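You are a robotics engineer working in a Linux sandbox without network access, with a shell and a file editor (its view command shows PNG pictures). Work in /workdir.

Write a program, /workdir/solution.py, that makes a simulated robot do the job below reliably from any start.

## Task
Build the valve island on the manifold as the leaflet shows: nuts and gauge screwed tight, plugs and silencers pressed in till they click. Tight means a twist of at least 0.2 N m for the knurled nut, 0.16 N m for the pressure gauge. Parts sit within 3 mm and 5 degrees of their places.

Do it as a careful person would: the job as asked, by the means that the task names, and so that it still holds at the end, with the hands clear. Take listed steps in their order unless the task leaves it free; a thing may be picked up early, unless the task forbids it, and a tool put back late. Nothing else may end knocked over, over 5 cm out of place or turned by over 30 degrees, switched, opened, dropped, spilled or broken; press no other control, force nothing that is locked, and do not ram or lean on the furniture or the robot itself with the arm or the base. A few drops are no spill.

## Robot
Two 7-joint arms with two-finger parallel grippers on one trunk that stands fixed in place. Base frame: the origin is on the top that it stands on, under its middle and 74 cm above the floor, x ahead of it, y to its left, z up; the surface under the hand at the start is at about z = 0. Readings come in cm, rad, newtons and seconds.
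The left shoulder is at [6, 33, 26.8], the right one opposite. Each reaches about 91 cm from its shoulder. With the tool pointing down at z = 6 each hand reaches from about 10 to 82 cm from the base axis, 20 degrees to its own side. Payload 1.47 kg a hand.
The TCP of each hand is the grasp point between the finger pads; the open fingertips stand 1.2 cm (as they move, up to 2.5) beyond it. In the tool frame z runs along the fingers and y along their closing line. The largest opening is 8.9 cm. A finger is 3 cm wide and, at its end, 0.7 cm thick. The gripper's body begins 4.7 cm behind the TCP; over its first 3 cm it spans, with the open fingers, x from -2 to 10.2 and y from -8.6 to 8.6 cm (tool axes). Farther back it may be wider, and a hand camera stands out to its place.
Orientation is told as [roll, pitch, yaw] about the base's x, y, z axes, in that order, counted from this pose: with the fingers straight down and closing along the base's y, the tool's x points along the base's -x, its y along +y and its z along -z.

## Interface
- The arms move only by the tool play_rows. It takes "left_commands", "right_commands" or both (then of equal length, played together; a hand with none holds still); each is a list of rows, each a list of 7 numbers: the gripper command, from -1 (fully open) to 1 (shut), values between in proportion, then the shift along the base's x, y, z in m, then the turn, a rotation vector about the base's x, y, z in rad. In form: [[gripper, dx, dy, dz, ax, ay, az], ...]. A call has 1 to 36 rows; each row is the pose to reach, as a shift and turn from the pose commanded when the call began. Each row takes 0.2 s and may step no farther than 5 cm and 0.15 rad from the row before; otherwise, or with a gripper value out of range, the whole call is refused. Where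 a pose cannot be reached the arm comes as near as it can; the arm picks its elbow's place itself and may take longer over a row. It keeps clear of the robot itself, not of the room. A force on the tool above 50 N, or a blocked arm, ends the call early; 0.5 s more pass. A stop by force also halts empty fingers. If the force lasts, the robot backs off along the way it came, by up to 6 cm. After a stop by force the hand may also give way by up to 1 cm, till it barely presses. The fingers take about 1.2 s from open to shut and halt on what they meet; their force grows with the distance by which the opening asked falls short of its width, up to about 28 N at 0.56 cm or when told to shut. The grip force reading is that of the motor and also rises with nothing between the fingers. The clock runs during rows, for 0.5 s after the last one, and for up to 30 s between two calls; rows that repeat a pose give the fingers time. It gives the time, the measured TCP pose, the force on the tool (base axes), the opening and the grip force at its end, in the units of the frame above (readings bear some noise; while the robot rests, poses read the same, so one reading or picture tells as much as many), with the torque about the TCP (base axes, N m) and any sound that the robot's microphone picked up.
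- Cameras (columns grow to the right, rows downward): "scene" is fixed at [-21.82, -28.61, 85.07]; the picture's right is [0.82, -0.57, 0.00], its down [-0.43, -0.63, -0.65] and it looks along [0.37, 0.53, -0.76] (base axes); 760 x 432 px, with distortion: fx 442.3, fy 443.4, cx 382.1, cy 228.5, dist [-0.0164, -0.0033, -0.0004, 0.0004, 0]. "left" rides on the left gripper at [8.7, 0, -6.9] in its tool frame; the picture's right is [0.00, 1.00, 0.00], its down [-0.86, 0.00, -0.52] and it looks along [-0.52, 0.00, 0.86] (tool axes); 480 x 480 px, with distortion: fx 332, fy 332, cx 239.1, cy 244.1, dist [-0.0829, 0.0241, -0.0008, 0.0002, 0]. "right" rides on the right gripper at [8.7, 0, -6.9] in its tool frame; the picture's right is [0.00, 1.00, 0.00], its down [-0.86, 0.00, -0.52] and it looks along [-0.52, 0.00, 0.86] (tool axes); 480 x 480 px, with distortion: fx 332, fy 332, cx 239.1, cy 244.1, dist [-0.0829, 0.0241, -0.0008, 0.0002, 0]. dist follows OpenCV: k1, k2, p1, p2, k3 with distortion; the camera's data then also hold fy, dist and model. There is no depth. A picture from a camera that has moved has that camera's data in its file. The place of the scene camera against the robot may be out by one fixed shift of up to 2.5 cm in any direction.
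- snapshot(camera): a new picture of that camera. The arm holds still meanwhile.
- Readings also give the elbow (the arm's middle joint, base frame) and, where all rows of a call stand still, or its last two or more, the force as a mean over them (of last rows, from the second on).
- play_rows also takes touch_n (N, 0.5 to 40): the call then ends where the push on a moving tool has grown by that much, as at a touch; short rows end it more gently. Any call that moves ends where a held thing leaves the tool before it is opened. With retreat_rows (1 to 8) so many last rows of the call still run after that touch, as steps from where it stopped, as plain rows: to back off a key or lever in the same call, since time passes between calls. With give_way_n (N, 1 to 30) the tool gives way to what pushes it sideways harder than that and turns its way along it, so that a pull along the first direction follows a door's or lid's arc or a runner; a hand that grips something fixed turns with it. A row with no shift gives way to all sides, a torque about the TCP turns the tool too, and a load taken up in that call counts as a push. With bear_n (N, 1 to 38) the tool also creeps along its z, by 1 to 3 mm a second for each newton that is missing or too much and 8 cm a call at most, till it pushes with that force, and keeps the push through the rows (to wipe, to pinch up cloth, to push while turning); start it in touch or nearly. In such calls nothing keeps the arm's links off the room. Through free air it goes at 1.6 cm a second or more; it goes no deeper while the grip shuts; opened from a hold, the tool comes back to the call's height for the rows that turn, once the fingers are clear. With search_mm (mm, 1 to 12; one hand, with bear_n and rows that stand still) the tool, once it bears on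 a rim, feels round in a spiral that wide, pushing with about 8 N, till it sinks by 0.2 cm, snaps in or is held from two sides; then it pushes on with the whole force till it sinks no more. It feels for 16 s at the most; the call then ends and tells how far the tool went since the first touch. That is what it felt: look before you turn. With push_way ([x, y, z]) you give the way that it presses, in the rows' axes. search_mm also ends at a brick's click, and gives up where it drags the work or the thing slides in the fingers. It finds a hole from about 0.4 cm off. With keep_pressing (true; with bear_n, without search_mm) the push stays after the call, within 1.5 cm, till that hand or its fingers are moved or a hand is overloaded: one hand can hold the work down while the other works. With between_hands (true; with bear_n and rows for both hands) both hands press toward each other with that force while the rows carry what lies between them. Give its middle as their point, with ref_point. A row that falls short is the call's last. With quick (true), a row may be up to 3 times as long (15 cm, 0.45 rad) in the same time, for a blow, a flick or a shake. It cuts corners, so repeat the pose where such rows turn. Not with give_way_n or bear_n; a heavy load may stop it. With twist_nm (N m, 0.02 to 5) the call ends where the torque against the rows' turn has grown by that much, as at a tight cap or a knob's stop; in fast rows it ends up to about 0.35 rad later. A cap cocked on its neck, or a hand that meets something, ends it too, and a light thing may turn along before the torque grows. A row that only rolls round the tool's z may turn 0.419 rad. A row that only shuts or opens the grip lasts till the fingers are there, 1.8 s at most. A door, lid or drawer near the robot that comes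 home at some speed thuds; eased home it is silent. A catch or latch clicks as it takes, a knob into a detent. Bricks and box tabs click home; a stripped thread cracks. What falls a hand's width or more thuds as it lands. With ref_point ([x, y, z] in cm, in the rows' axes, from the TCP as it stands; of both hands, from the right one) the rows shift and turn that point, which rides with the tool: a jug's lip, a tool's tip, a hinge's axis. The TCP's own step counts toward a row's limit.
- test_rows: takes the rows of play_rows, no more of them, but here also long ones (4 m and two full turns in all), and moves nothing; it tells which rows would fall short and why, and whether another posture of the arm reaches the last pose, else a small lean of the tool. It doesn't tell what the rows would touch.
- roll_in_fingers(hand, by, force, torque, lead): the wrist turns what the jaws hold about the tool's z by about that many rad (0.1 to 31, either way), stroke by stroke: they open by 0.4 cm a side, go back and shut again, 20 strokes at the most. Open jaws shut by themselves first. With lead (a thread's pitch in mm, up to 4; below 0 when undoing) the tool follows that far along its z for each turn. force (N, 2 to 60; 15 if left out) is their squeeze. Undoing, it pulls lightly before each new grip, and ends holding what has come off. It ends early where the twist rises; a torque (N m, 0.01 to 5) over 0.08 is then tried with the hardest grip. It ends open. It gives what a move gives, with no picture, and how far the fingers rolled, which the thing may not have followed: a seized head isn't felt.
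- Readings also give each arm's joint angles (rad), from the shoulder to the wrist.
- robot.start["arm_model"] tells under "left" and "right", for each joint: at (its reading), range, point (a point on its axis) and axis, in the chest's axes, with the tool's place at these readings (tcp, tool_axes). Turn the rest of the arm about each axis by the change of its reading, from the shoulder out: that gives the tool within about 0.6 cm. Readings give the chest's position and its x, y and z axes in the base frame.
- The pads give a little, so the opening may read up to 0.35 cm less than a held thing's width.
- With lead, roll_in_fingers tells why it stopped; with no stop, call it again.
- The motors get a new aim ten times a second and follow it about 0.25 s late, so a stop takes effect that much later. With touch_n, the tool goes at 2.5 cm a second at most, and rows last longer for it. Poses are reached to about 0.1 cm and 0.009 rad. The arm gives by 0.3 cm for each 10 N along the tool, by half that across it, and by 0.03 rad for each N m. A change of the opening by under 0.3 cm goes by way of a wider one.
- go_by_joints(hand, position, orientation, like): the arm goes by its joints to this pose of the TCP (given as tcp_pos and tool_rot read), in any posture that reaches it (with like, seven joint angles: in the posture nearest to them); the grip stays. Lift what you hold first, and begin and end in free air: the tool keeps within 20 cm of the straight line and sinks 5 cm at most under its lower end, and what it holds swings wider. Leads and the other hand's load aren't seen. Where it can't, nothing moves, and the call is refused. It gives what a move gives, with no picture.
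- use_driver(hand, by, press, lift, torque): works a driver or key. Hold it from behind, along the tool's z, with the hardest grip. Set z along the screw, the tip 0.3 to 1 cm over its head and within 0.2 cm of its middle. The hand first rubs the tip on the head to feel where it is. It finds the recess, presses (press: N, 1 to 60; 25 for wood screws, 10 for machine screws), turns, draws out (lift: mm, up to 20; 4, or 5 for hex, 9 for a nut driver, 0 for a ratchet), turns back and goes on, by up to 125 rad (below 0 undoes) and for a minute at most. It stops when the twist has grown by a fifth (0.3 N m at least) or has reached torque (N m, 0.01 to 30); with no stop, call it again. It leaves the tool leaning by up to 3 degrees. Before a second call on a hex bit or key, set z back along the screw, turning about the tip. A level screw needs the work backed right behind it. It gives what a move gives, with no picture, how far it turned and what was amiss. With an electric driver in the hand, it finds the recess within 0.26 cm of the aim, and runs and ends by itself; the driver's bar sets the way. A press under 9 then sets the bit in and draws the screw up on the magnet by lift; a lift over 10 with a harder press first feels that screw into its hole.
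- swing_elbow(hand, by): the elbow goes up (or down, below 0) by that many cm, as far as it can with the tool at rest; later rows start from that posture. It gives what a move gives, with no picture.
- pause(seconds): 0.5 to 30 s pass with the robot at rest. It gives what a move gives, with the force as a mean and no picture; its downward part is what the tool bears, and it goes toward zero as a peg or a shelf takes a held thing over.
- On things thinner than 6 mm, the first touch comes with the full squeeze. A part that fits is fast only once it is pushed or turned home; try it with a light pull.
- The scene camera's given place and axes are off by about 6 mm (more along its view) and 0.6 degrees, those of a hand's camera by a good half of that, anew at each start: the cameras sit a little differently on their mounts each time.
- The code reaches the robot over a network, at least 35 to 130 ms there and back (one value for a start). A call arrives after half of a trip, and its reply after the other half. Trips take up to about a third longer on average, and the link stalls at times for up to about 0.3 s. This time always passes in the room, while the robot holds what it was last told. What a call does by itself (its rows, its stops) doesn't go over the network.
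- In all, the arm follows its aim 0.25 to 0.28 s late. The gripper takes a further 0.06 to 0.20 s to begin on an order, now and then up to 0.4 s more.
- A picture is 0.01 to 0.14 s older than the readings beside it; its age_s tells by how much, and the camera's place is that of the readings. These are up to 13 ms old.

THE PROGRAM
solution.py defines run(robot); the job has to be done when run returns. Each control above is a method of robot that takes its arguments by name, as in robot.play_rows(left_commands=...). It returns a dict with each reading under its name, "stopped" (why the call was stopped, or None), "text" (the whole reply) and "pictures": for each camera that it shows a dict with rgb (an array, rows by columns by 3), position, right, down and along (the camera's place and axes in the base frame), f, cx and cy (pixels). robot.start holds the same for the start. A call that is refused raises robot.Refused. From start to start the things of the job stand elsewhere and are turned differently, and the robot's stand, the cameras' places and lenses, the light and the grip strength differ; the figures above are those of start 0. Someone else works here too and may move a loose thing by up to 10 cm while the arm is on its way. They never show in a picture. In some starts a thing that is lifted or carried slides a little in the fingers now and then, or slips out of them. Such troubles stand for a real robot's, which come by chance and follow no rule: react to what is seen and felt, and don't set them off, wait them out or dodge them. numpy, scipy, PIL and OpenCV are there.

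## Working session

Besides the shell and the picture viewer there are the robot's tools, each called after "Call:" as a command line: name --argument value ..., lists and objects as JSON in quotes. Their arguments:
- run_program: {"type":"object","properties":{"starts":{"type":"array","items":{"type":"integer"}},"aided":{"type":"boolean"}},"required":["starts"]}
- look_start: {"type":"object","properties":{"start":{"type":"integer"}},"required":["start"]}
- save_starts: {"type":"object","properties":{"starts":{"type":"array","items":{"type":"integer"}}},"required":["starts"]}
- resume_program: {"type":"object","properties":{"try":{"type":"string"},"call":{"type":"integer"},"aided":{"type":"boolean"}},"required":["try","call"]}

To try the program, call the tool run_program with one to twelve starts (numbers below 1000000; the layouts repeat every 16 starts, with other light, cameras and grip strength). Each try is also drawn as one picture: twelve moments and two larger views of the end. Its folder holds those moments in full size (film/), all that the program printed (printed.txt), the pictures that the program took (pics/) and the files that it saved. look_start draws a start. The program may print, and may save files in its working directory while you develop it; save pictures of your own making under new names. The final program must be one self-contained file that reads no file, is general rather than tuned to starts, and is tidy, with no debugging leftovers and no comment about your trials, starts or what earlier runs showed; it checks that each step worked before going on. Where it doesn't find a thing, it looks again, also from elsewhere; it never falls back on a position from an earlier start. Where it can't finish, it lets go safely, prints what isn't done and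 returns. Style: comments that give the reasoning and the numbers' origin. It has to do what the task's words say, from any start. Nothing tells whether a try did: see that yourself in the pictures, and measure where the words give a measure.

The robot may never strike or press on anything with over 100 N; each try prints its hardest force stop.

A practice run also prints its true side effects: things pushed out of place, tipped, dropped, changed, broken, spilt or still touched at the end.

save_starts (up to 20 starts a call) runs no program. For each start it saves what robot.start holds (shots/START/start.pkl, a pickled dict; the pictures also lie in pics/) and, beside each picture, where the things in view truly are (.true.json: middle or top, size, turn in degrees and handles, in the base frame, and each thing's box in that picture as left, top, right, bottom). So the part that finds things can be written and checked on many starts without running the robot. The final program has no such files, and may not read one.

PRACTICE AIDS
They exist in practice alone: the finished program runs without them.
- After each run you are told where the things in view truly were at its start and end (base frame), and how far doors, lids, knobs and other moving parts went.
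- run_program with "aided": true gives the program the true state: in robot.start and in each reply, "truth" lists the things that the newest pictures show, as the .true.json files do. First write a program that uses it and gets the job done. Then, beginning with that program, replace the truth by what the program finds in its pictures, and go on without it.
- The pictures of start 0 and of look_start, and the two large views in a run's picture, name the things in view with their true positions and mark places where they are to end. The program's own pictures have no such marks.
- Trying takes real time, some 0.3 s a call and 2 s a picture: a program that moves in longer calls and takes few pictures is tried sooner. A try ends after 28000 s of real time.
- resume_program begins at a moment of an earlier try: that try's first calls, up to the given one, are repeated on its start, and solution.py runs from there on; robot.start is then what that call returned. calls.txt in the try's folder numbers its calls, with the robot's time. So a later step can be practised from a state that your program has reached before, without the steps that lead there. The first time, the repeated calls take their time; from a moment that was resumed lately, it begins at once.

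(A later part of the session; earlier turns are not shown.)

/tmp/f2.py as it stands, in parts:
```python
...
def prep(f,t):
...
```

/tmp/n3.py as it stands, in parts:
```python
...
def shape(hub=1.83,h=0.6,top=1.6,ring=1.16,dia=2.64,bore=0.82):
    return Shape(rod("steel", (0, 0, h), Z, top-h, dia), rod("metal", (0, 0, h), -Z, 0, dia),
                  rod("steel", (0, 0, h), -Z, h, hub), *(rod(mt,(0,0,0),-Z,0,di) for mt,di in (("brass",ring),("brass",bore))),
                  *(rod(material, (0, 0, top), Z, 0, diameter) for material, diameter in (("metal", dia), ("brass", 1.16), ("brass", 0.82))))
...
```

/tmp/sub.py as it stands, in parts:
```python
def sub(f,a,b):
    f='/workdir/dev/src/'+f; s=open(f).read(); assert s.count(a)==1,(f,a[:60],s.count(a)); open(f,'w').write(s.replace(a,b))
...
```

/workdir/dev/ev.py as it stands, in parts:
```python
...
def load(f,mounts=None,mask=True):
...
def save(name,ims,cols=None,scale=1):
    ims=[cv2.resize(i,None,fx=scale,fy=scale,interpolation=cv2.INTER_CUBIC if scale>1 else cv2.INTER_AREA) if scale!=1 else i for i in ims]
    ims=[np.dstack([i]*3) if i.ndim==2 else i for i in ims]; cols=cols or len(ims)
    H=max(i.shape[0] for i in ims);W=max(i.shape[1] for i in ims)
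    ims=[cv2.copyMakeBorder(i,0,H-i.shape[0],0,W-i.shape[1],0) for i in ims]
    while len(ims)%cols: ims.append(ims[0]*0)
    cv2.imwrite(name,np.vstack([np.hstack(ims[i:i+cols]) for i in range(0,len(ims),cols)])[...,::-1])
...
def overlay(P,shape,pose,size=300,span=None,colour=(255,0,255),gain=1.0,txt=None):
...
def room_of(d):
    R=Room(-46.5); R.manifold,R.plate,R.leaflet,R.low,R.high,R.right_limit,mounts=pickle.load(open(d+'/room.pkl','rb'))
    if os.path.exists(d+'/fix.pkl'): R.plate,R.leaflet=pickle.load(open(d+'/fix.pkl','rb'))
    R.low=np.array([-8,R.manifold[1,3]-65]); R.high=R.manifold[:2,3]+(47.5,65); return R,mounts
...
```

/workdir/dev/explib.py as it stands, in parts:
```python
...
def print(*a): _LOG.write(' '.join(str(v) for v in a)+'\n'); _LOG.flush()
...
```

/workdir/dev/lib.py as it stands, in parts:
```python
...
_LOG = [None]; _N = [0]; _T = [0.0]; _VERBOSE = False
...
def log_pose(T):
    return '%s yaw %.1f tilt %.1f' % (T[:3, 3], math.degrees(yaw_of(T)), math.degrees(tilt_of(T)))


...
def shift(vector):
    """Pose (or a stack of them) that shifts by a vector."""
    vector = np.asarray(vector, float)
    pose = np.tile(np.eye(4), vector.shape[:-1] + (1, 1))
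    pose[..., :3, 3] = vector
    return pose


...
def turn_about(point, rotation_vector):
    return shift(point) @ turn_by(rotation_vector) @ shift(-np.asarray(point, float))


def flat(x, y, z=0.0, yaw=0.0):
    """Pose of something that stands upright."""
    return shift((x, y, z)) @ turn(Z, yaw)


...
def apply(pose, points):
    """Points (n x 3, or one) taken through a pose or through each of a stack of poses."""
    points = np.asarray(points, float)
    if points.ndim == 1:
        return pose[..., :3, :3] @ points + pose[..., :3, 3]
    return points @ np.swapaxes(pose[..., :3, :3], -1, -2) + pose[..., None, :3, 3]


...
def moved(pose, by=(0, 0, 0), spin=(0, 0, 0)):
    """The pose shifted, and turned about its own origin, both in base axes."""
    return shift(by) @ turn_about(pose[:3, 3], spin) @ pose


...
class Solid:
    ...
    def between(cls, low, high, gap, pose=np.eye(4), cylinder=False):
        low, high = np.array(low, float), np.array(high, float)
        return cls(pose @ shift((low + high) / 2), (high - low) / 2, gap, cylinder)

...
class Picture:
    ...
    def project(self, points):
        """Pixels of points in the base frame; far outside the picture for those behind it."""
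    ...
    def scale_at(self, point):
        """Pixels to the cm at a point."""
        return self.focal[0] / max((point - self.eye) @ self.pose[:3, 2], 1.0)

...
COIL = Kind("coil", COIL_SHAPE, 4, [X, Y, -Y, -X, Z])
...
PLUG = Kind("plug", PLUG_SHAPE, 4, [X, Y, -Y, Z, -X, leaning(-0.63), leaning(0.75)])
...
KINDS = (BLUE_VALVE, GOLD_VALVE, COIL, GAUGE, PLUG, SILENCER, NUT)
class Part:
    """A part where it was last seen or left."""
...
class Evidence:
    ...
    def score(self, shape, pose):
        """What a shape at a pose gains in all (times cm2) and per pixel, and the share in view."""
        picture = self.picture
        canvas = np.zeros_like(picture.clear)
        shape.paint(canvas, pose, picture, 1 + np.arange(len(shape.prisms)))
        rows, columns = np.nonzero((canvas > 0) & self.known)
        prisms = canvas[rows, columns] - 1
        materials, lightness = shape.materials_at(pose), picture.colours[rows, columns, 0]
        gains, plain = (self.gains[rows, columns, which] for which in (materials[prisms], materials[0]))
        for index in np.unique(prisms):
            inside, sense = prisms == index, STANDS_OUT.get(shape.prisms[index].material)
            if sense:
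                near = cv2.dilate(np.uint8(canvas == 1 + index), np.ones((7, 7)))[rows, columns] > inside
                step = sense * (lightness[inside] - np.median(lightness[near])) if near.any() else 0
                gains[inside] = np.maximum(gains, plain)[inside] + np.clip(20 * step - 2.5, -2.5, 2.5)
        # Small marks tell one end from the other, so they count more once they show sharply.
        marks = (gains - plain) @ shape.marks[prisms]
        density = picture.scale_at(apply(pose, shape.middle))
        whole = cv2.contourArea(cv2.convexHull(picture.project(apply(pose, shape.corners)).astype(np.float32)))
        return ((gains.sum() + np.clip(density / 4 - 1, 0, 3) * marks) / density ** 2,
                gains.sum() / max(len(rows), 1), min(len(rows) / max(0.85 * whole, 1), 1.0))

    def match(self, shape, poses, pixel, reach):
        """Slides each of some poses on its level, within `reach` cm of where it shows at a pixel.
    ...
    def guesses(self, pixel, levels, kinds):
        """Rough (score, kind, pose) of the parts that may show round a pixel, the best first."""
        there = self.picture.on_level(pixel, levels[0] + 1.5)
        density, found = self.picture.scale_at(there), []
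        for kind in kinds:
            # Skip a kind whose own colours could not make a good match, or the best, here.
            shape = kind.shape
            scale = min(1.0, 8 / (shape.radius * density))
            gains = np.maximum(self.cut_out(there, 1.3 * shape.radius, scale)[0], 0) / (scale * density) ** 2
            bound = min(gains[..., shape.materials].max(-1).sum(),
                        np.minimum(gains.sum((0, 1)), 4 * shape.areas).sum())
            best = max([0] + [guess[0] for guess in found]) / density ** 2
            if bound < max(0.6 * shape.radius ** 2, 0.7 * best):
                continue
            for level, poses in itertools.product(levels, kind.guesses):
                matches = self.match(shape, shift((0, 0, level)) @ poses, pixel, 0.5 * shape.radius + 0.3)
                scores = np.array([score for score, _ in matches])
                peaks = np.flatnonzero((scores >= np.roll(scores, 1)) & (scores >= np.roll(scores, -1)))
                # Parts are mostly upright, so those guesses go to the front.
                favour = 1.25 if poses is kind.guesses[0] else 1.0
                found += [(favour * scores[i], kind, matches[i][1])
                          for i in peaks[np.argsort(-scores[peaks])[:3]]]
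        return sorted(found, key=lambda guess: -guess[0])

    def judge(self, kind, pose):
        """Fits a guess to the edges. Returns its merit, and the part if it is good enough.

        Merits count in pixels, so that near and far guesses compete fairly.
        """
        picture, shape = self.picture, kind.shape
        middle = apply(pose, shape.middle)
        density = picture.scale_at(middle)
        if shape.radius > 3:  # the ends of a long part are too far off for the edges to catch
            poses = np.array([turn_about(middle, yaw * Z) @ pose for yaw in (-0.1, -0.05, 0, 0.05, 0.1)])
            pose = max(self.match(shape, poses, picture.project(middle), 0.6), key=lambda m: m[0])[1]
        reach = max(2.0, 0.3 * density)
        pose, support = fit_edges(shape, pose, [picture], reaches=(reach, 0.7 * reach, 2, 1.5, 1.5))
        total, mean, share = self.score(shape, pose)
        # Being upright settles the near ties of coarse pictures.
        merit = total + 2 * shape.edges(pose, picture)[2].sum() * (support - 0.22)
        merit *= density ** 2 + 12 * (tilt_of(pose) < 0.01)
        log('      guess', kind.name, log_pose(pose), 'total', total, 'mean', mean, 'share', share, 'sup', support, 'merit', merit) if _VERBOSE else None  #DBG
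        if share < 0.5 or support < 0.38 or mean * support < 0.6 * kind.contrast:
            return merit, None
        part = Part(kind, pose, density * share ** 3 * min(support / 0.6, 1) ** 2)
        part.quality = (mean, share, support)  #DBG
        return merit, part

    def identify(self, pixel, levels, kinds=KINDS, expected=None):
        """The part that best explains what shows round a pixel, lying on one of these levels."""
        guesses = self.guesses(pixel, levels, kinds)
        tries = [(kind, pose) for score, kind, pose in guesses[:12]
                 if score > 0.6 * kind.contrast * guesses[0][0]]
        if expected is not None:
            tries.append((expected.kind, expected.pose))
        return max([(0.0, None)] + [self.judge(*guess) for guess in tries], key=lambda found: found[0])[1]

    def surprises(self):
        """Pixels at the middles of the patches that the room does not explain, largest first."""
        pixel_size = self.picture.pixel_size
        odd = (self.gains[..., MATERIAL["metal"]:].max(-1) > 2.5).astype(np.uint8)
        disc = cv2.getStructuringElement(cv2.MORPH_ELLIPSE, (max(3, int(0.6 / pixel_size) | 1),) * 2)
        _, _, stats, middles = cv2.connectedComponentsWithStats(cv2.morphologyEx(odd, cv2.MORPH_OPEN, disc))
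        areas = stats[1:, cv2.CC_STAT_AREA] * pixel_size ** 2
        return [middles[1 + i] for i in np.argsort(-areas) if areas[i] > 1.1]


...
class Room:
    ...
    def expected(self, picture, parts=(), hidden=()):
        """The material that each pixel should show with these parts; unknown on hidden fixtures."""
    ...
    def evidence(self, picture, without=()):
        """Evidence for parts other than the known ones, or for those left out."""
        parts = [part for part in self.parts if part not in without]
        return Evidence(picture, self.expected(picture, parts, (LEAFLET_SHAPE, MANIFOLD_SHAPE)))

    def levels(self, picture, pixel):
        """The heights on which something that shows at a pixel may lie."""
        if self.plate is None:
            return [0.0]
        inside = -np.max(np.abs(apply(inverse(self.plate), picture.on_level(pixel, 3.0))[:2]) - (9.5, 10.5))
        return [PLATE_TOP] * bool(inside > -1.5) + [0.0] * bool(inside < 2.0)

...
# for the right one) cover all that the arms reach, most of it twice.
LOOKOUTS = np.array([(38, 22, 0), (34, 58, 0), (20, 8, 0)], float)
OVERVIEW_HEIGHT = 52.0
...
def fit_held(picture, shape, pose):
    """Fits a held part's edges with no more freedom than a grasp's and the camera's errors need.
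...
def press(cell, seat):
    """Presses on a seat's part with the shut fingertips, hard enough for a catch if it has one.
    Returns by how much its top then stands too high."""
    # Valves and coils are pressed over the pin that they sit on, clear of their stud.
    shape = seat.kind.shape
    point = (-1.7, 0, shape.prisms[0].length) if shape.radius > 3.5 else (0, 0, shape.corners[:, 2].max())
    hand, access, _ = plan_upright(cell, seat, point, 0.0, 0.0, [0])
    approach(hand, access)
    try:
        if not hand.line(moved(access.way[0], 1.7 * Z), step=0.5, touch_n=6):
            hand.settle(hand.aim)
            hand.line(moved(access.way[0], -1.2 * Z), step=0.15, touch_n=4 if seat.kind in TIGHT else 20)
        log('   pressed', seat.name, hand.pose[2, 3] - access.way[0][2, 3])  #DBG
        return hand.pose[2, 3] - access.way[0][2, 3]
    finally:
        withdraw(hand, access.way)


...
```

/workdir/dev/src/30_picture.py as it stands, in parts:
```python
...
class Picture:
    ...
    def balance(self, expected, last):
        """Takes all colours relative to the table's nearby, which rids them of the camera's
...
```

```bash
cd /workdir; awk '$1>1228 && $1<1281' runs/026_start126/log.txt | cut -c1-215 | grep -v "picture\|go dq" | head -50; grep -E "gripped plug" runs/026_start127/log.txt runs/026_start112/log.txt | cut -c1-200;  grep -E "gripped blue" runs/026_start126/log.txt | cut -c1-200
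```

```text
1228.8      r rows14 {'touch_n': 6} [21.01, 23.59, 5.03] err [-0.07 -0.09  0.05] F [-0.2, -0.1, -0.5] Tz 0.01 op 4.67 0.10 q3,7 0.01 1.88  
1230.4      r rows5 {'touch_n': 6} [21.02, 23.69, 3.76] err [-0.06  0.01 -0.02] F [-0.2, 0.1, -0.1] Tz -0.01 op 4.67 0.00 q3,7 0.01 1.88  
1231.3      r rows2  [21.16, 23.58, 3.78] err [ 0.03 -0.09 -0.01] F [-0.7, -0.1, -1.3] Tz 0.01 op 4.67 0.10 q3,7 0.01 1.88  
1232.3      r rows2  [21.07, 23.79, 3.78] err [ 0.    0.05 -0.01] F [-0.4, -0.1, -0.3] Tz -0.04 op 4.67 0.00 q3,7 0.02 1.87  
1233.2      r rows2  [21.04, 23.66, 3.81] err [-0.04  0.01  0.03] F [-0.2, 1.1, 0.3] Tz 0.00 op 4.67 0.00 q3,7 0.01 1.88  
1234.7      r rows2  [21.03, 23.68, 3.82] err [-0.05  0.03  0.04] F [0.4, 0.9, 0.4] Tz -0.01 op 3.52 27.80 q3,7 0.01 1.89  
1234.7    gripped plug support 0.63 [-0.05 -0.02  0.03] [ 0.    0.   -0.01] TRUTH off [ 0.07 -0.05 -0.01] dyaw 0.6 tilt 0.1/0
1235.7      r rows2  [21.01, 23.68, 4.96] err [-0.07  0.03 -0.02] F [0.0, 1.1, 0.2] Tz 0.02 op 3.52 27.90 q3,7 0.01 1.89  
1236.9      r rows3  [21.15, 23.54, 11.56] err [ 0.07 -0.14 -0.42] F [-0.3, 0.5, -0.1] Tz 0.01 op 3.44 27.90 q3,7 0.01 1.88  
1236.9    plan plug [21.08 23.68  1.59] tilt 0 sharp 17 direct right cost 0.7 w3.5 0.7 at [28.27 26.77 11.64] lean 0 open 4.3 q [ 1.21  0.62  0.    1.34  0.    1.18 -0.36]
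1240.2    hold plug support 0.50 TRUTH off [ 0.01  0.01 -0.04] dyaw -0.1 tilt 0.3/0
1240.2    SLIP merit 0.60 [-0.   -0.21 -0.09] [-0.02  0.    0.  ] TRUTH off [ 0.01 -0.17 -0.13] dyaw -0.1 tilt 1.3/0
1240.2    plan plug [21.08 23.68  1.59] tilt 0 sharp 17 direct right cost 0.4 w3.5 0.4 at [28.27 26.9  11.74] lean 1 open 4.3 q [ 1.21  0.61  0.    1.36  0.01  1.15 -0.36]
1241.4    hold plug support 0.65 TRUTH off [-0.04 -0.17 -0.14] dyaw 0.8 tilt 0.2/1
1241.4    SLIP merit 0.71 [ 0.    0.25 -0.02] [ 0.1 -0.  -0. ] TRUTH off [-0.04 -0.07 -0.17] dyaw 0.8 tilt 5.7/1
1241.4    plan plug [21.08 23.68  1.59] tilt 0 sharp 17 direct right cost 0.7 w3.5 0.7 at [28.27 27.05 11.75] lean 4 open 4.3 q [ 1.23  0.73  0.    1.14 -0.03  1.34 -0.34]
1242.6    hold plug support 0.78 TRUTH off [-0.   -0.1  -0.15] dyaw 0.8 tilt 0.2/5
1245.0      r rows9 {'touch_n': 6} [28.32, 27.05, 13.02] err [ 0.05 -0.    0.05] F [0.7, 0.1, -0.5] Tz 0.02 op 3.44 27.90 q3,7 0.04 -0.32  
1247.7      r rows10 {'touch_n': 4} [28.27, 27.11, 12.21] err [-0.    0.06  0.  ] F [0.0, 0.7, 1.2] Tz 0.01 op 3.44 28.20 q3,7 0.04 -0.32 stopped in row 10 (right hand): the force on the tool changed by as much as w
1247.7       height 0.46 
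1250.0      r rows9 {'touch_n': 15} [28.27, 27.17, 12.01] err [-0.    0.12  0.86] F [-3.0, -3.6, 11.6] Tz -0.02 op 3.44 28.20 q3,7 0.04 -0.32  
1250.0       height 0.26 
1251.6      r rows2  [28.27, 27.17, 12.0] err [-0.    0.12  0.85] F [0.4, 0.1, -0.8] Tz -0.02 op 4.27 0.20 q3,7 0.04 -0.32  
1252.5      r rows2  [28.31, 27.05, 13.18] err [ 0.04 -0.   -0.04] F [0.8, 0.5, -0.9] Tz -0.01 op 4.27 0.00 q3,7 0.05 -0.32  
1253.5      r rows2  [28.3, 27.45, 17.22] err [0.03 0.09 0.01] F [-0.3, -0.5, -1.6] Tz 0.01 op 4.27 0.00 q3,7 0.05 -0.32  
1253.5    upright right cost 0.05 span 0 [ 1.21  0.63  0.    1.28 -0.    1.23 -0.36]
1255.3      r rows2  [28.31, 27.47, 17.26] err [0.04 0.11 0.05] F [-1.2, -0.3, 0.1] Tz 0.01 op 0.00 20.50 q3,7 0.05 -0.32  
1258.2      r rows7 {'touch_n': 6} [28.97, 26.75, 15.14] err [ 0.16 -0.06 -0.01] F [-0.6, -0.8, -0.1] Tz -0.03 op 0.00 20.90 q3,7 0.06 -0.34  
1259.2      r rows2  [28.86, 26.77, 15.26] err [ 0.18 -0.09  0.11] F [-0.2, 0.4, -0.6] Tz 0.00 op 0.00 20.80 q3,7 0.07 -0.34  
1260.1      r rows2  [28.73, 26.85, 15.08] err [ 0.09 -0.04  0.01] F [0.5, 0.2, -0.2] Tz 0.02 op 0.00 20.10 q3,7 0.07 -0.34  
1261.0      r rows2  [28.72, 26.86, 15.08] err [ 0.02  0.   -0.04] F [0.4, 0.0, 0.4] Tz 0.01 op 0.00 20.70 q3,7 0.07 -0.34  
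1265.7      r rows20 {'touch_n': 20} [28.79, 26.94, 13.6] err [ 0.03  0.11 -0.  ] F [0.5, 0.1, -0.4] Tz 0.01 op 0.00 20.80 q3,7 0.04 -0.35 stopped in row 20 (right hand): the force on the tool changed by as much as 
1265.7    pressed plug of station 2 0.15
1266.8      r rows3  [28.69, 26.79, 16.92] err [-0.07 -0.04 -0.03] F [0.4, 0.2, 0.0] Tz 0.02 op 0.00 20.90 q3,7 0.04 -0.35  
1267.6      r rows1  [28.74, 26.75, 18.34] err [-0.07 -0.06 -0.11] F [0.1, 0.5, -0.4] Tz 0.00 op 0.00 20.60 q3,7 0.04 -0.35  
1271.9      r rows2  [28.79, 26.83, 17.06] err [-0.02  0.02 -0.03] F [0.1, 0.1, -0.5] Tz -0.01 op 3.00 0.10 q3,7 0.01 1.21  
1274.0      r rows8 {'touch_n': 6} [28.82, 26.64, 13.08] err [ 0.01 -0.17 -0.01] F [-0.4, -1.4, 0.5] Tz -0.01 op 3.00 0.10 q3,7 0.01 1.21  
1275.6      r rows5 {'touch_n': 6} [28.79, 26.85, 11.8] err [-0.02  0.04  0.03] F [0.3, 0.5, 0.2] Tz 0.01 op 3.00 0.10 q3,7 0.01 1.21  
1277.1      r rows2  [28.79, 26.87, 11.82] err [-0.02  0.06  0.05] F [-0.2, 0.9, 1.3] Tz 0.00 op 2.20 28.00 q3,7 0.01 1.21  
1277.1    gripped plug support 0.59 [ 0.01 -0.05  0.03] [-0.   -0.01 -0.  ] TRUTH off [-0.03 -0.03  0.06] dyaw -0.1 tilt 0.1/1
1278.9      r rows2  [28.73, 26.85, 13.1] err [-0.08  0.04  0.01] F [-0.5, -0.5, -0.7] Tz 0.06 op 2.20 28.00 q3,7 0.01 1.22  ['heard: pop']
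1280.5      r rows2  [28.74, 27.0, 17.12] err [-0.07  0.19  0.03] F [0.5, 0.4, -0.6] Tz 0.01 op 2.20 27.60 q3,7 0.01 1.22  
1280.5 TROUBLE the top of the plug of station 2 was 0.2 cm off its height
1280.5    plan plug [28.27 26.81  9.4 ] tilt 0 sharp 17 RESTAGE right cost 9.3 w2.2 0.3 at [ 56.37 -20.37   3.85] lean 0 open 3.0 q [ 0.25  0.29  0.    2.   -0.    0.85  1.03]
runs/026_start127/log.txt: 119.9    gripped plug support 0.32 [-0.02 -0.04  0.02] [-0.   -0.01  0.  ] TRUTH off [ 0.07 -0.04 -0.02] dyaw 0.4 tilt 0.2/0
runs/026_start127/log.txt: 146.1    gripped plug support 0.36 [-0.01 -0.05  0.  ] [ 0.   -0.01  0.  ] TRUTH off [ 0.04 -0.04 -0.02] dyaw -1.6 tilt 0.1/1
runs/026_start127/log.txt: 176.1    gripped plug support 0.37 [ 0.01 -0.03  0.  ] [-0.   -0.02  0.  ] TRUTH off [-0.    0.06 -0.02] dyaw -0.0 tilt 0.2/0
runs/026_start127/log.txt:1145.0    gripped plug support 0.65 [-0.01  0.05 -0.01] [ 0.   -0.01 -0.  ] TRUTH off [ 0.01 -0.   -0.02] dyaw 0.4 tilt 0.3/0
runs/026_start127/log.txt:1199.6    gripped plug support 0.43 [-0.03 -0.04 -0.01] [-0. -0. -0.] TRUTH off [ 0.04  0.03 -0.01] dyaw 0.1 tilt 0.0/0
runs/026_start127/log.txt:1234.7    gripped plug support 0.62 [-0.08  0.08  0.08] [ 0.   -0.02  0.01] TRUTH off [-0.04  0.01 -0.02] dyaw 0.3 tilt 0.1/0
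runs/026_start127/log.txt:1273.7    gripped plug support 0.61 [-0.02 -0.05 -0.01] [-0.    0.01 -0.01] TRUTH off [-0.03  0.   -0.02] dyaw -0.3 tilt 0.1/0
runs/026_start112/log.txt: 971.3    gripped plug support 0.64 [ 0.08 -0.   -0.07] [-0.  0.  0.] TRUTH off [-0.   -0.03 -0.01] dyaw 0.1 tilt 0.0/0
runs/026_start112/log.txt:1005.6    gripped plug support 0.59 [-0.02  0.01 -0.08] [ 0. -0.  0.] TRUTH off [-0.06  0.02 -0.01] dyaw 0.2 tilt 0.1/0
runs/026_start112/log.txt:1039.6    gripped plug support 0.05 [-0.    0.03 -0.  ] [-0. -0. -0.] TRUTH off [ 0.01  0.05 -0.01] dyaw 0.1 tilt 0.1/0
runs/026_start112/log.txt:1071.4    gripped plug support 0.04 [-0.01  0.02 -0.01] [ 0. -0. -0.] TRUTH off [ 0.01 -0.05 -0.01] dyaw 0.3 tilt 0.0/0
runs/026_start112/log.txt:1100.9    gripped plug support 0.05 [ 0.06 -0.    0.05] [-0. -0. -0.] TRUTH off [ 0.04 -0.07 -0.01] dyaw -0.4 tilt 0.1/0
runs/026_start112/log.txt:1149.9    gripped plug support 0.68 [ 0.02  0.01 -0.02] [0. 0. 0.] TRUTH off [ 0.07  0.06 -0.01] dyaw 0.2 tilt 0.0/0
 124.3    gripped blue valve support 0.38 [-0.17 -0.03  0.03] [ 0.   -0.01  0.01] TRUTH off [ 0.32  0.   -0.1 ] dyaw -0.3 tilt 0.2/0
 156.0    gripped blue valve support 0.79 [-0.01 -0.01  0.  ] [-0.  0.  0.] TRUTH off [ 0.05  0.01 -0.1 ] dyaw 0.4 tilt 0.1/0
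 297.1    gripped blue valve support 0.60 [ 0.05 -0.04  0.  ] [-0.    0.01  0.  ] TRUTH off [-0.14  0.05 -0.1 ] dyaw 0.0 tilt 0.1/0
```

```bash
cd /workdir; awk '$1>440 && $1<516' runs/026_start123/log.txt | grep -v "picture" | cut -c1-250 | grep -E "gripped|hold|plan|search|height|touch_n': 4" | cut -c1-330; awk '$1>1264 && $1<1266' runs/026_start126/log.txt | cut -c200-500; cat > /tmp/v.py <<'E'
import sys; sys.path.insert(0,'/workdir/dev')
from ev import *
ims=[]
for d,t0,t1,why in (('112',1039,1040,'grip'),('112',1100,1102,'grip'),('127',119,121,'grip'),('126',1239,1241,'hold')):
    d='/workdir/runs/026_start'+d; R,m=room_of(d)
    for f in sorted(glob.glob(d+'/p*_%s.pkl'%why)):
        D=pickle.load(open(f,'rb'))
        if t0<=D['time']<=t1:
            P=load(f,m,mask=False); tcp=P.tool[:3,3]; t=min([t for t in P.truth if 'plug' in t['name']],key=lambda t:np.linalg.norm(tcp-t['centre']))
            T=flat(0,0,0,math.radians(t['yaw']+90)); T=shift(t['centre']-apply(T,PLUG.shape.middle))@T
            ims.append(overlay(P,PLUG.shape,T,span=90)); break
save('/tmp/a.png',ims)
E
rm -f /tmp/a.png; python /tmp/v.py
```

```text
 441.7      r rows2 {'bear_n': 8, 'search_mm': 4, 'push_way': [0, 0, -1]} [27.19, -18.81, 8.87] err [0. 0. 0.] F [0.0, -0.6, 1.6] Tz 0.01 op 2.78 27.90 q3,7 0.04 0.58 stopped in row 2 (right hand): it sank and bears again, or is held from two sides; 
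 441.7       height -0.02 
 443.1       height -0.02 
 446.8    plan coil [49.87 21.76  1.38] tilt 0 sharp 12 direct left cost 2.2 w2.8 0.4 at [49.03 22.17  3.08] lean 0 open 4.0 q [ 0.25  0.08  0.    2.3  -0.    0.76 -0.21] | 1.2 at [ 27.11 -24.39   8.88] lean 0 open 3.6 q [ 1.22  0.52  0.    1.48  0. 
 453.7    plan coil [50.04 21.67  1.38] tilt 0 sharp 14 direct left cost 1.4 w2.8 0.1 at [50.89 21.26  3.08] lean 0 open 4.0 q [ 0.26  0.14  0.    2.23 -0.    0.77 -0.2 ] | 0.7 at [ 27.11 -24.39   8.88] lean 0 open 3.6 q [1.22 0.52 0.   1.48 0.   1.1
 462.4    gripped coil support 0.39 [-0.1  -0.05 -0.02] [-0.   -0.01 -0.01] TRUTH off [ 0.23 -0.05 -0.02] dyaw -180.0 tilt 0.0/0
 464.9    plan coil [50.04 21.67  1.38] tilt 0 sharp 14 direct left cost 0.8 w2.8 0.8 at [ 27.15 -24.39   8.85] lean 0 open 3.6 q [1.22 0.52 0.   1.48 0.   1.14 1.22]
 468.7    hold coil support 0.71 TRUTH off [ 0.14 -0.03  0.04] dyaw 179.9 tilt 0.2/0
 473.4      l rows15 {'touch_n': 4} [27.17, -24.44, 12.95] err [ 0.02 -0.05  0.  ] F [-0.7, 0.4, 0.2] Tz -0.02 op 2.82 27.70 q3,7 0.02 1.23 stopped in row 7 (left hand): the force on the tool changed by as much as was asked; the commanded pose now li
 473.4       height 4.10 
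 490.7      l rows2 {'bear_n': 8, 'search_mm': 4, 'push_way': [0, 0, -1]} [27.33, -24.41, 12.98] err [ 0.18 -0.02  0.03] F [-2.3, 0.3, 7.8] Tz 0.01 op 2.82 28.20 q3,7 0.04 1.21  ['the left tool went since the first touch: [0.16, -0.01, 0.0]']
 490.7       height 4.13 
 511.8      l rows2 {'bear_n': 8, 'search_mm': 4, 'push_way': [0, 0, -1]} [27.4, -24.36, 12.97] err [-0.02  0.05 -0.43] F [-2.4, 1.6, 8.6] Tz 0.03 op 2.82 28.10 q3,7 0.04 1.21  ['the left tool went since the first touch: [-0.07, 0.0, 0.0]']
 511.8       height 4.12 
d by as much as was asked; the commanded pose now  ['heard: snap']
```

View /tmp/a.png

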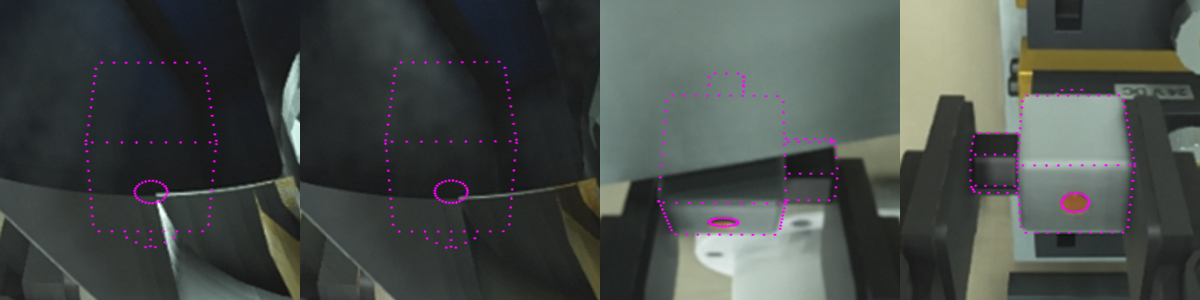

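```bash
cd /workdir; grep -nE "picture" runs/026_start123/log.txt | awk '$2>440 && $2<470' ; grep -E "new coil" runs/026_start123/log.txt | cut -c1-150; cat > /tmp/v.py <<'E'
import sys; sys.path.insert(0,'/workdir/dev'); sys.path.insert(0,'/tmp')
from ev import *
import f2,io
ims=[]
d='/workdir/runs/026_start123'; R,m=room_of(d)
for f in sorted(glob.glob(d+'/p[0-9]*.pkl')):
    D=pickle.load(open(f,'rb'))
    if 446<=D['time']<=470:
        R,P=f2.prep(f,None); tcp=P.tool[:3,3]; t=min([t for t in P.truth if 'coil' in t['name']],key=lambda t:np.linalg.norm(tcp-t['centre']))
        T=flat(0,0,0,math.radians(t['yaw']+90)); T=shift(t['centre']-apply(T,COIL.shape.middle))@T
        F=turn_about(apply(T,COIL.shape.middle),math.pi*Z)@T
        if 'hover' in f:
            R.parts=[p for p in R.parts if np.linalg.norm(p.middle-t['centre'])>1]; ev=R.evidence(P); lib._LOG[0]=io.StringIO(); lib._VERBOSE=True
            px=P.project(np.array(t['centre'])); fo=ev.identify(px,[0.0],expected=Part(COIL,F)); print(lib._LOG[0].getvalue()); print(t)
        else:
            P=load(f,m,mask=False); print(f[-14:],[round(fit_held(P,COIL.shape,x)[1],2) for x in (T,F)])
        ims.append(overlay(P,COIL.shape,T,size=400,gain=1.6))
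save('/tmp/a.png',ims)
E
rm -f /tmp/a.png; python /tmp/v.py
```

```text
367: 446.8    picture 42 right seated
374: 453.7    picture 43 left hover
381: 462.4    picture 44 left grip
388: 468.7    picture 45 left hold
  68.1    new coil [ 40.16 -15.53   1.38]   ] yaw 169.4 tilt 0.0 [3.32 1.   0.8 ] 6.51
  68.1    new coil [27.5  11.54  1.38]   ] yaw 157.7 tilt 0.0 [2.42 1.   0.96] 6.53
  68.1    new coil [49.83 21.77  1.38]   ] yaw 154.1 tilt 0.0 [1.63 0.52 1.  ] 0.94
  68.1    new coil [15.74 13.29  1.38]   ] yaw 120.1 tilt 0.0 [2.66 1.   0.86] 6.51
042_seated.pkl [np.float64(0.95), np.float64(0.79)]
   0.0       guess coil [49.86 21.77  0.  ] yaw 154.1 tilt 0.0 total 107.08 mean 3.58 share 1.00 sup 0.94 merit 55267.50
   0.0       guess coil [49.82 21.78  0.  ] yaw -25.9 tilt 0.0 total 81.01 mean 3.30 share 1.00 sup 0.73 merit 40810.01
   0.0       guess coil [49.83 21.78  2.75] yaw -25.9 tilt 180.0 total 81.63 mean 3.33 share 1.00 sup 0.83 merit 40321.60
   0.0       guess coil [49.83 21.78  2.75] yaw 154.0 tilt 180.0 total 89.18 mean 3.41 share 1.00 sup 0.91 merit 44662.45
   0.0       guess coil [49.6  20.37  1.42] yaw 154.1 tilt 90.0 total 72.05 mean 2.94 share 1.00 sup 0.47 merit 30965.40
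   0.0       guess coil [50.73 22.87  1.42] yaw 154.1 tilt 90.0 total 73.11 mean 2.97 share 1.00 sup 0.42 merit 30229.41
   0.0       guess coil [50.78 22.85  1.42] yaw -26.0 tilt 90.0 total 71.58 mean 2.90 share 1.00 sup 0.53 merit 32294.86
   0.0       guess coil [49.58 20.38  1.42] yaw -25.9 tilt 90.0 total 71.30 mean 2.89 share 1.00 sup 0.47 merit 30701.13
   0.0       guess coil [50.05 21.67  0.02] yaw -25.9 tilt 0.0 total 90.79 mean 3.37 share 1.00 sup 0.53 merit 39428.19

{'name': 'black coil', 'centre': [49.9, 21.7, 1.4], 'size': [2.8, 7.6, 2.8], 'yaw': 64.0, 'tilt': 0, 'foot_top_z': [0.0, 2.8]}
/p044_grip.pkl [np.float64(0.78), np.float64(0.57)]
/p045_hold.pkl [np.float64(0.88), np.float64(0.71)]
```

View /tmp/a.png

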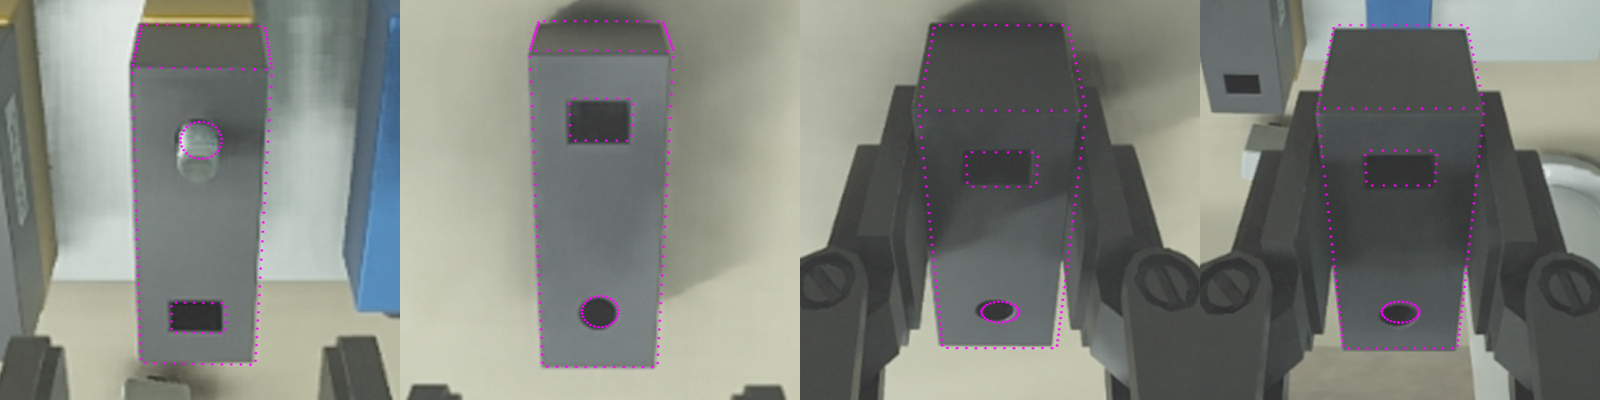

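```bash
cd /workdir; sed -n 368,378p runs/026_start123/log.txt | cut -c1-260; grep -E "new |gone" runs/026_start123/log.txt | cut -c1-140
```

```text
 446.8    SEATED coil of station 3 support 0.95 [ 0.06  0.05 -0.01] [ 0.   -0.01 -0.01] TRUTH off [-0.03  0.01 -0.03] dyaw 1.0 tilt 0.0/0
 446.8 SEAT coil of station 4
 446.8    plan coil [49.87 21.76  1.38] tilt 0 sharp 12 direct left cost 2.2 w2.8 0.4 at [49.03 22.17  3.08] lean 0 open 4.0 q [ 0.25  0.08  0.    2.3  -0.    0.76 -0.21] | 1.2 at [ 27.11 -24.39   8.88] lean 0 open 3.6 q [ 1.22  0.52  0.    1.48  0.    1.14 -1
 449.0      r go dq 0.02 [27.15, -54.1, 36.01] err [-0.03 -0.04 -0.01] F [-0.2, -0.2, 0.2] Tz -0.03 op 3.55 0.10 q3,7 -0.74 -0.02  
 451.7      l go dq 0.06 [49.01, 22.27, 11.23] err [-0.02  0.1  -0.05] F [-0.2, 0.0, 0.7] Tz 0.00 op 3.56 0.10 q3,7 -0.06 -0.21  
 453.7      l rows2  [48.99, 22.18, 11.26] err [-0.04  0.01 -0.02] F [0.7, -0.1, 0.0] Tz -0.01 op 3.96 0.00 q3,7 -0.06 -0.21  
 453.7    picture 43 left hover
 453.7    seen True sharp 14 TRUTH off [ 0.14 -0.03 -0.02] dyaw -179.9 tilt 0.0/0
 453.7    plan coil [50.04 21.67  1.38] tilt 0 sharp 14 direct left cost 1.4 w2.8 0.1 at [50.89 21.26  3.08] lean 0 open 4.0 q [ 0.26  0.14  0.    2.23 -0.    0.77 -0.2 ] | 0.7 at [ 27.11 -24.39   8.88] lean 0 open 3.6 q [1.22 0.52 0.   1.48 0.   1.14 1.22]
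 455.7      l rows1  [50.85, 21.14, 11.35] err [-0.04 -0.12  0.07] F [-0.1, 0.6, 0.3] Tz 0.01 op 3.96 0.10 q3,7 -0.05 -0.20  
 459.1      l rows14 {'touch_n': 6} [50.82, 21.21, 4.14] err [-0.07 -0.05 -0.14] F [-0.4, -0.4, 0.1] Tz 0.05 op 3.96 0.10 q3,7 0.01 -0.19  
  68.1    new blue valve [36.22 17.7   1.7 ]   ] yaw -78.5 tilt 0.0 [3.45 1.   0.94] 6.58
  68.1    new gold valve [38.64 -5.05  1.7 ]   ] yaw -37.3 tilt 0.0 [3.38 1.   0.94] 6.56
  68.1    new coil [ 40.16 -15.53   1.38]   ] yaw 169.4 tilt 0.0 [3.32 1.   0.8 ] 6.51
  68.1    new coil [27.5  11.54  1.38]   ] yaw 157.7 tilt 0.0 [2.42 1.   0.96] 6.53
  68.1    new gauge [ 33.28 -29.06   1.94] .  ] yaw -1.0 tilt 0.0 [2.72 1.   0.81] 6.57
  68.1    new nut [ 35.77 -44.33   2.8 ] .  ] yaw -0.3 tilt 0.0 [1.95 1.   0.81] 6.67
  68.1    new nut [ 29.02 -46.76   2.8 ] 2.  ] yaw 0.1 tilt 0.0 [1.88 1.   0.64] 6.66
  68.1    new nut [ 32.47 -52.41   2.8 ] 2.  ] yaw 0.5 tilt 0.0 [1.63 1.   0.69] 6.66
  68.1    new silencer [ 43.   -39.14   2.23] .  ] yaw -1.4 tilt 0.0 [2.81 1.   0.71] 6.60
  68.1    new coil [49.83 21.77  1.38]   ] yaw 154.1 tilt 0.0 [1.63 0.52 1.  ] 0.94
  68.1    new silencer [ 41.12 -29.34   2.23] .  ] yaw -0.1 tilt 0.0 [2.73 1.   0.67] 6.61
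  68.1    new plug [ 43.01 -49.97   1.59]   ] yaw 174.4 tilt 0.0 [2.43 1.   0.88] 6.53
  68.1    new plug [ 45.94 -57.12   1.59]  ] yaw -147.8 tilt 0.0 [2.42 1.   0.87] 6.54
  68.1    new plug [ 16.96 -49.7    1.59] .  ] yaw 67.4 tilt 0.0 [1.83 1.   0.96] 6.53
  68.1    new nut [ 24.42 -57.05   2.8 ] 2.  ] yaw 0.1 tilt 0.0 [2.49 1.   0.73] 6.70
  68.1    new blue valve [34.27 30.11  1.7 ]   ] yaw -34.4 tilt 0.0 [3.47 1.   0.93] 6.55
  68.1    new coil [15.74 13.29  1.38]   ] yaw 120.1 tilt 0.0 [2.66 1.   0.86] 6.51
  68.1    new gold valve [13.77 23.04  1.7 ]   ] yaw -48.6 tilt 0.0 [0.69 1.   0.95] 6.56
  68.1    new plug [ 13.98 -17.56   1.59] .  ] yaw 77.2 tilt 0.0 [2.03 1.   0.73] 6.52
```

```bash
cd /workdir; sed -n '/def balance/,/^$/p;/def local_colour/,/^$/p' dev/src/30_picture.py dev/src/32_colours.py; cat > /tmp/v.py <<'E'
import sys; sys.path.insert(0,'/workdir/dev'); sys.path.insert(0,'/tmp')
from ev import *
import f2,io
d='/workdir/runs/026_start123'; f=d+'/p043_hover.pkl'
for exact in (0,1):
  for dx,dy,dyaw in ((0,0,0),(0.03,0,0.01),(0,0.05,-0.01)):
    R,P=f2.prep(f,None)
    if exact:
        _,_,_,R.low,R.high,*_=pickle.load(open(d+'/room.pkl','rb')); P.balance(R.expected(P,R.parts),None)
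    T=flat(49.87+dx,21.76+dy,0,math.radians(154.1)+dyaw); part=Part(COIL,T,12)
    R.parts=[p for p in R.parts if np.linalg.norm(p.middle-part.middle)>1]+[part]
    lib._LOG[0]=io.StringIO(); lib._VERBOSE=True
    ev=R.evidence(P,[part]); px=P.project(part.middle); fo=ev.identify(px,R.levels(P,px),expected=part)
    L=[l for l in lib._LOG[0].getvalue().split('\n') if 'tilt 0.0' in l]; print('\n'.join(l[13:] for l in L)); print('->',log_pose(fo.pose),fo.sharpness)
E
python /tmp/v.py
```

```text
    def balance(self, expected, last):
        """Takes all colours relative to the table's nearby, which rids them of the camera's
        cast and exposure and of broad shadows, and rates them as each material.

def local_colour(colours, likely, usual):
    """How the colour of a broad surface drifts over the picture, from where it likely shows."""
    small, likely = colours[2::4, 2::4], likely[2::4, 2::4]
    nearby = np.broadcast_to(usual, small.shape)
    for spread in ((0.6, 0.04, 0.04), (0.3, 0.03, 0.03)):
        weight = likely * np.exp(-0.5 * (((small - nearby) / spread) ** 2).sum(-1))
        total = cv2.GaussianBlur(np.dstack([weight[..., None] * (small - usual), weight]), (0, 0), 6)
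        nearby = usual + total[..., :3] / (total[..., 3:] + 0.1)  # a faint likeness draws little
    return cv2.resize(nearby.astype(np.float32), colours.shape[1::-1])

guess coil [50.13 21.63  0.  ] yaw 154.1 tilt 0.0 total 90.13 mean 3.32 share 1.00 sup 0.51 merit 38588.49
guess coil [50.04 21.67  0.  ] yaw -25.9 tilt 0.0 total 90.28 mean 3.37 share 1.00 sup 0.53 merit 39714.31
guess coil [50.13 21.63  0.  ] yaw 154.1 tilt 0.0 total 90.14 mean 3.32 share 1.00 sup 0.51 merit 38578.50
-> [50.04 21.67  0.  ] yaw -25.9 tilt 0.0 14.497849992439392
guess coil [50.2 21.6  0. ] yaw 154.1 tilt 0.0 total 83.78 mean 3.21 share 1.00 sup 0.54 merit 37014.34
guess coil [50.04 21.67  0.  ] yaw -25.9 tilt 0.0 total 90.51 mean 3.37 share 1.00 sup 0.53 merit 39769.06
guess coil [50.13 21.63  0.  ] yaw 154.1 tilt 0.0 total 90.14 mean 3.32 share 1.00 sup 0.51 merit 38635.36
-> [50.04 21.67  0.  ] yaw -25.9 tilt 0.0 14.323471424059388
guess coil [50.04 21.67  0.  ] yaw -25.9 tilt 0.0 total 90.89 mean 3.38 share 1.00 sup 0.54 merit 40069.24
guess coil [50.04 21.67  0.  ] yaw 154.1 tilt 0.0 total 97.02 mean 3.44 share 1.00 sup 0.52 merit 41045.56
guess coil [50.03 21.68  0.  ] yaw 154.1 tilt 0.0 total 97.00 mean 3.44 share 1.00 sup 0.52 merit 41124.76
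-> [50.03 21.68  0.  ] yaw 154.1 tilt 0.0 13.860425083967066
guess coil [50.13 21.63  0.  ] yaw 154.1 tilt 0.0 total 90.13 mean 3.32 share 1.00 sup 0.51 merit 38588.49
guess coil [50.04 21.67  0.  ] yaw -25.9 tilt 0.0 total 90.28 mean 3.37 share 1.00 sup 0.53 merit 39714.31
guess coil [50.13 21.63  0.  ] yaw 154.1 tilt 0.0 total 90.14 mean 3.32 share 1.00 sup 0.51 merit 38578.50
-> [50.04 21.67  0.  ] yaw -25.9 tilt 0.0 14.497849992439392
guess coil [50.2 21.6  0. ] yaw 154.1 tilt 0.0 total 83.78 mean 3.21 share 1.00 sup 0.54 merit 37014.34
guess coil [50.04 21.67  0.  ] yaw -25.9 tilt 0.0 total 90.51 mean 3.37 share 1.00 sup 0.53 merit 39769.06
guess coil [50.13 21.63  0.  ] yaw 154.1 tilt 0.0 total 90.14 mean 3.32 share 1.00 sup 0.51 merit 38635.36
-> [50.04 21.67  0.  ] yaw -25.9 tilt 0.0 14.323471424059388
guess coil [50.04 21.67  0.  ] yaw -25.9 tilt 0.0 total 90.89 mean 3.38 share 1.00 sup 0.54 merit 40069.24
guess coil [50.04 21.67  0.  ] yaw 154.1 tilt 0.0 total 97.02 mean 3.44 share 1.00 sup 0.52 merit 41045.56
guess coil [50.03 21.68  0.  ] yaw 154.1 tilt 0.0 total 97.00 mean 3.44 share 1.00 sup 0.52 merit 41124.76
-> [50.03 21.68  0.  ] yaw 154.1 tilt 0.0 13.860425083967066
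```

```bash
cd /workdir; cat > /tmp/e.py <<'E'
import sys; sys.path.insert(0,'/tmp')
from sub import *
sub('39_match.py','''    def judge(self, kind, pose):
''','''    def aligned(self, shape, pose):
        """A guess turned in finer steps, if the shape's ends are too far out for edges to catch."""
        if not shape.long:
            return pose
        middle = apply(pose, shape.middle)
        poses = turn_about(middle, np.outer((-0.1, -0.05, 0, 0.05, 0.1), Z)) @ pose
        return max(self.match(shape, poses, self.picture.project(middle), 0.6), key=first)[1]

    def judge(self, kind, pose):
''')
between('39_match.py','        middle = apply(pose, shape.middle)\n        density = picture.scale_at(middle)\n        if shape.radius > 3:','        reach = max(2.0','        density = picture.scale_at(apply(pose, shape.middle))\n')
between('39_match.py','    def identify(self','    def surprises','''    def identify(self, pixel, levels, expected=None):
        """The part that best explains what shows round a pixel, lying on one of these levels."""
        guesses = self.guesses(pixel, levels, KINDS)
        found = [self.judge(kind, self.aligned(kind.shape, pose)) for score, kind, pose in guesses[:12]
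                 if score > 0.6 * kind.contrast * guesses[0][0]]
        if expected is not None:
            found.append(self.judge(expected.kind, expected.pose))
        part = max([(0.0, None)] + found, key=first)[1]
        if part is not None and part.kind.shape.long:
            # Its shadow may draw a part along till the edges catch on the wrong lines, and then
            # its two ends look alike. So it is tried again a little farther on, either way round.
            for along, yaw in itertools.product((-0.3, 0.3), (0, math.pi)):
                pose = turn_about(part.middle, yaw * Z) @ part.pose
                found.append(self.judge(part.kind, moved(pose, along * pose[:3, 0] * (1, 1, 0))))
            part = max(found, key=first)[1]
        return part

''')
sub('39_match.py','key=lambda m: m[0])[1]\n                pixel','key=first)[1]\n                pixel')
sub('39_match.py','return sorted(found, key=lambda guess: -guess[0])','return sorted(found, key=first, reverse=True)')
sub('80_handling.py','if shape.radius > 3.5 else','if shape.long else')
sub('60_survey.py','(34, 58, 0), (20, 8, 0)]','(34, 58, 0), (14, 62, 0), (20, 8, 0)]')
E
python /tmp/e.py; grep -n "def turn_about" -A8 dev/src/10_geometry.py; grep -n "def turn_by" -A8 dev/src/10_geometry.py; grep -n "self.radius" dev/src/33_shapes.py; grep -n "lambda [a-z]*: [a-z]*\[0\]" dev/src/*.py; grep -n "identify(" dev/src/*.py; python - <<'E'
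import sys; sys.path.insert(0,'/workdir/dev')
from lib import *
print([(k.name,round(k.shape.radius,2)) for k in KINDS])
E
cat /tmp/u2.py
```

```text
29:def turn_about(point, rotation_vector):
30-    return shift(point) @ turn_by(rotation_vector) @ shift(-np.asarray(point, float))
31-
32-
33-def flat(x, y, z=0.0, yaw=0.0):
34-    """Pose of something that stands upright."""
35-    return shift((x, y, z)) @ turn(Z, yaw)
36-
37-
24:def turn_by(rotation_vector):
25-    angle = np.linalg.norm(rotation_vector)
26-    return turn(np.asarray(rotation_vector) / angle, angle) if angle > 1e-12 else np.eye(4)
27-
28-
29-def turn_about(point, rotation_vector):
30-    return shift(point) @ turn_by(rotation_vector) @ shift(-np.asarray(point, float))
31-
32-
49:        self.radius = np.linalg.norm(self.corners - self.middle, axis=1).max()
61:        outlines = [np.vstack([prism.corners, self.points[(self.owners == index) & (self.radius > 10)]])
dev/src/50_motion.py:298:        best = [joints for _, joints in sorted(options, key=lambda option: option[0])[:6]]
dev/src/80_handling.py:122:    for doubt, (drop, aside, tip) in sorted(zip(doubts, slips), key=lambda slip: slip[0]):
dev/src/85_job.py:240:        plan, direct, part = min(options, key=lambda option: option[0].cost)
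dev/src/39_match.py:128:    def identify(self, pixel, levels, expected=None):
dev/src/40_room.py:101:                found = evidence.identify(pixel, self.levels(picture, pixel), expected=part)
dev/src/40_room.py:118:            found = evidence.identify(pixel, self.levels(picture, pixel))
[('blue valve', np.float64(4.9)), ('gold valve', np.float64(4.9)), ('coil', np.float64(4.27)), ('gauge', np.float64(2.86)), ('plug', np.float64(2.59)), ('silencer', np.float64(2.33)), ('nut', np.float64(1.54))]
# identify on close-ups, at the picture's aim
import sys; sys.path.insert(0,'/workdir/dev')
from ev import *
from multiprocessing import Pool
def work(d):
    cv2.setNumThreads(1)
    R,Ps=pics_of(d,'p*_valve*,p*_coil*,p*_plug*,p*_nut*,p*_sil*,p*_gauge*,p*_other*'); out=[]
    for P in Ps:
        ev=R.evidence(P); px=P.centre; t=time.time()
        f=ev.identify(px,R.levels(P,px)); t=time.time()-t
        aim=apply(P.pose,(0,0,16 if P.f.endswith('2.pkl') else 18))
        tr=[t for t in P.truth if kind_of(t) and np.linalg.norm(t['centre']-aim)<2.5]
        out.append((P.f,None if f is None else (KINDS.index(f.kind),f.pose,f.quality),tr[0] if tr else None,t))
    return out
if __name__=='__main__':
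    res=sum(Pool(2).map(work,DIRS),[]); pickle.dump(res,open('/tmp/u2.pkl','wb'))
    Q={}
    for f,g,t,dt in res:
        nm=os.path.dirname(f)[-2:]+':'+os.path.basename(f)[2:-4]
        if g: Q.setdefault(KINDS[g[0]].name,[]).append(g[2])
        if t is None: continue
        if g is None: print(nm,'NONE',t['name'],t['tilt']); continue
        p=Part(KINDS[g[0]],g[1]); c=compare([p],[t])
        if c: print(nm,c[0],np.array(g[2]))
    for k,v in Q.items(): v=np.array(v); print(k,len(v),'mean',np.percentile(v[:,0],[0,10,50]),'share',v[:,1].min().round(2),'sup',np.percentile(v[:,2],[0,10,50]))
    print('time',np.mean([r[3] for r in res]))
```

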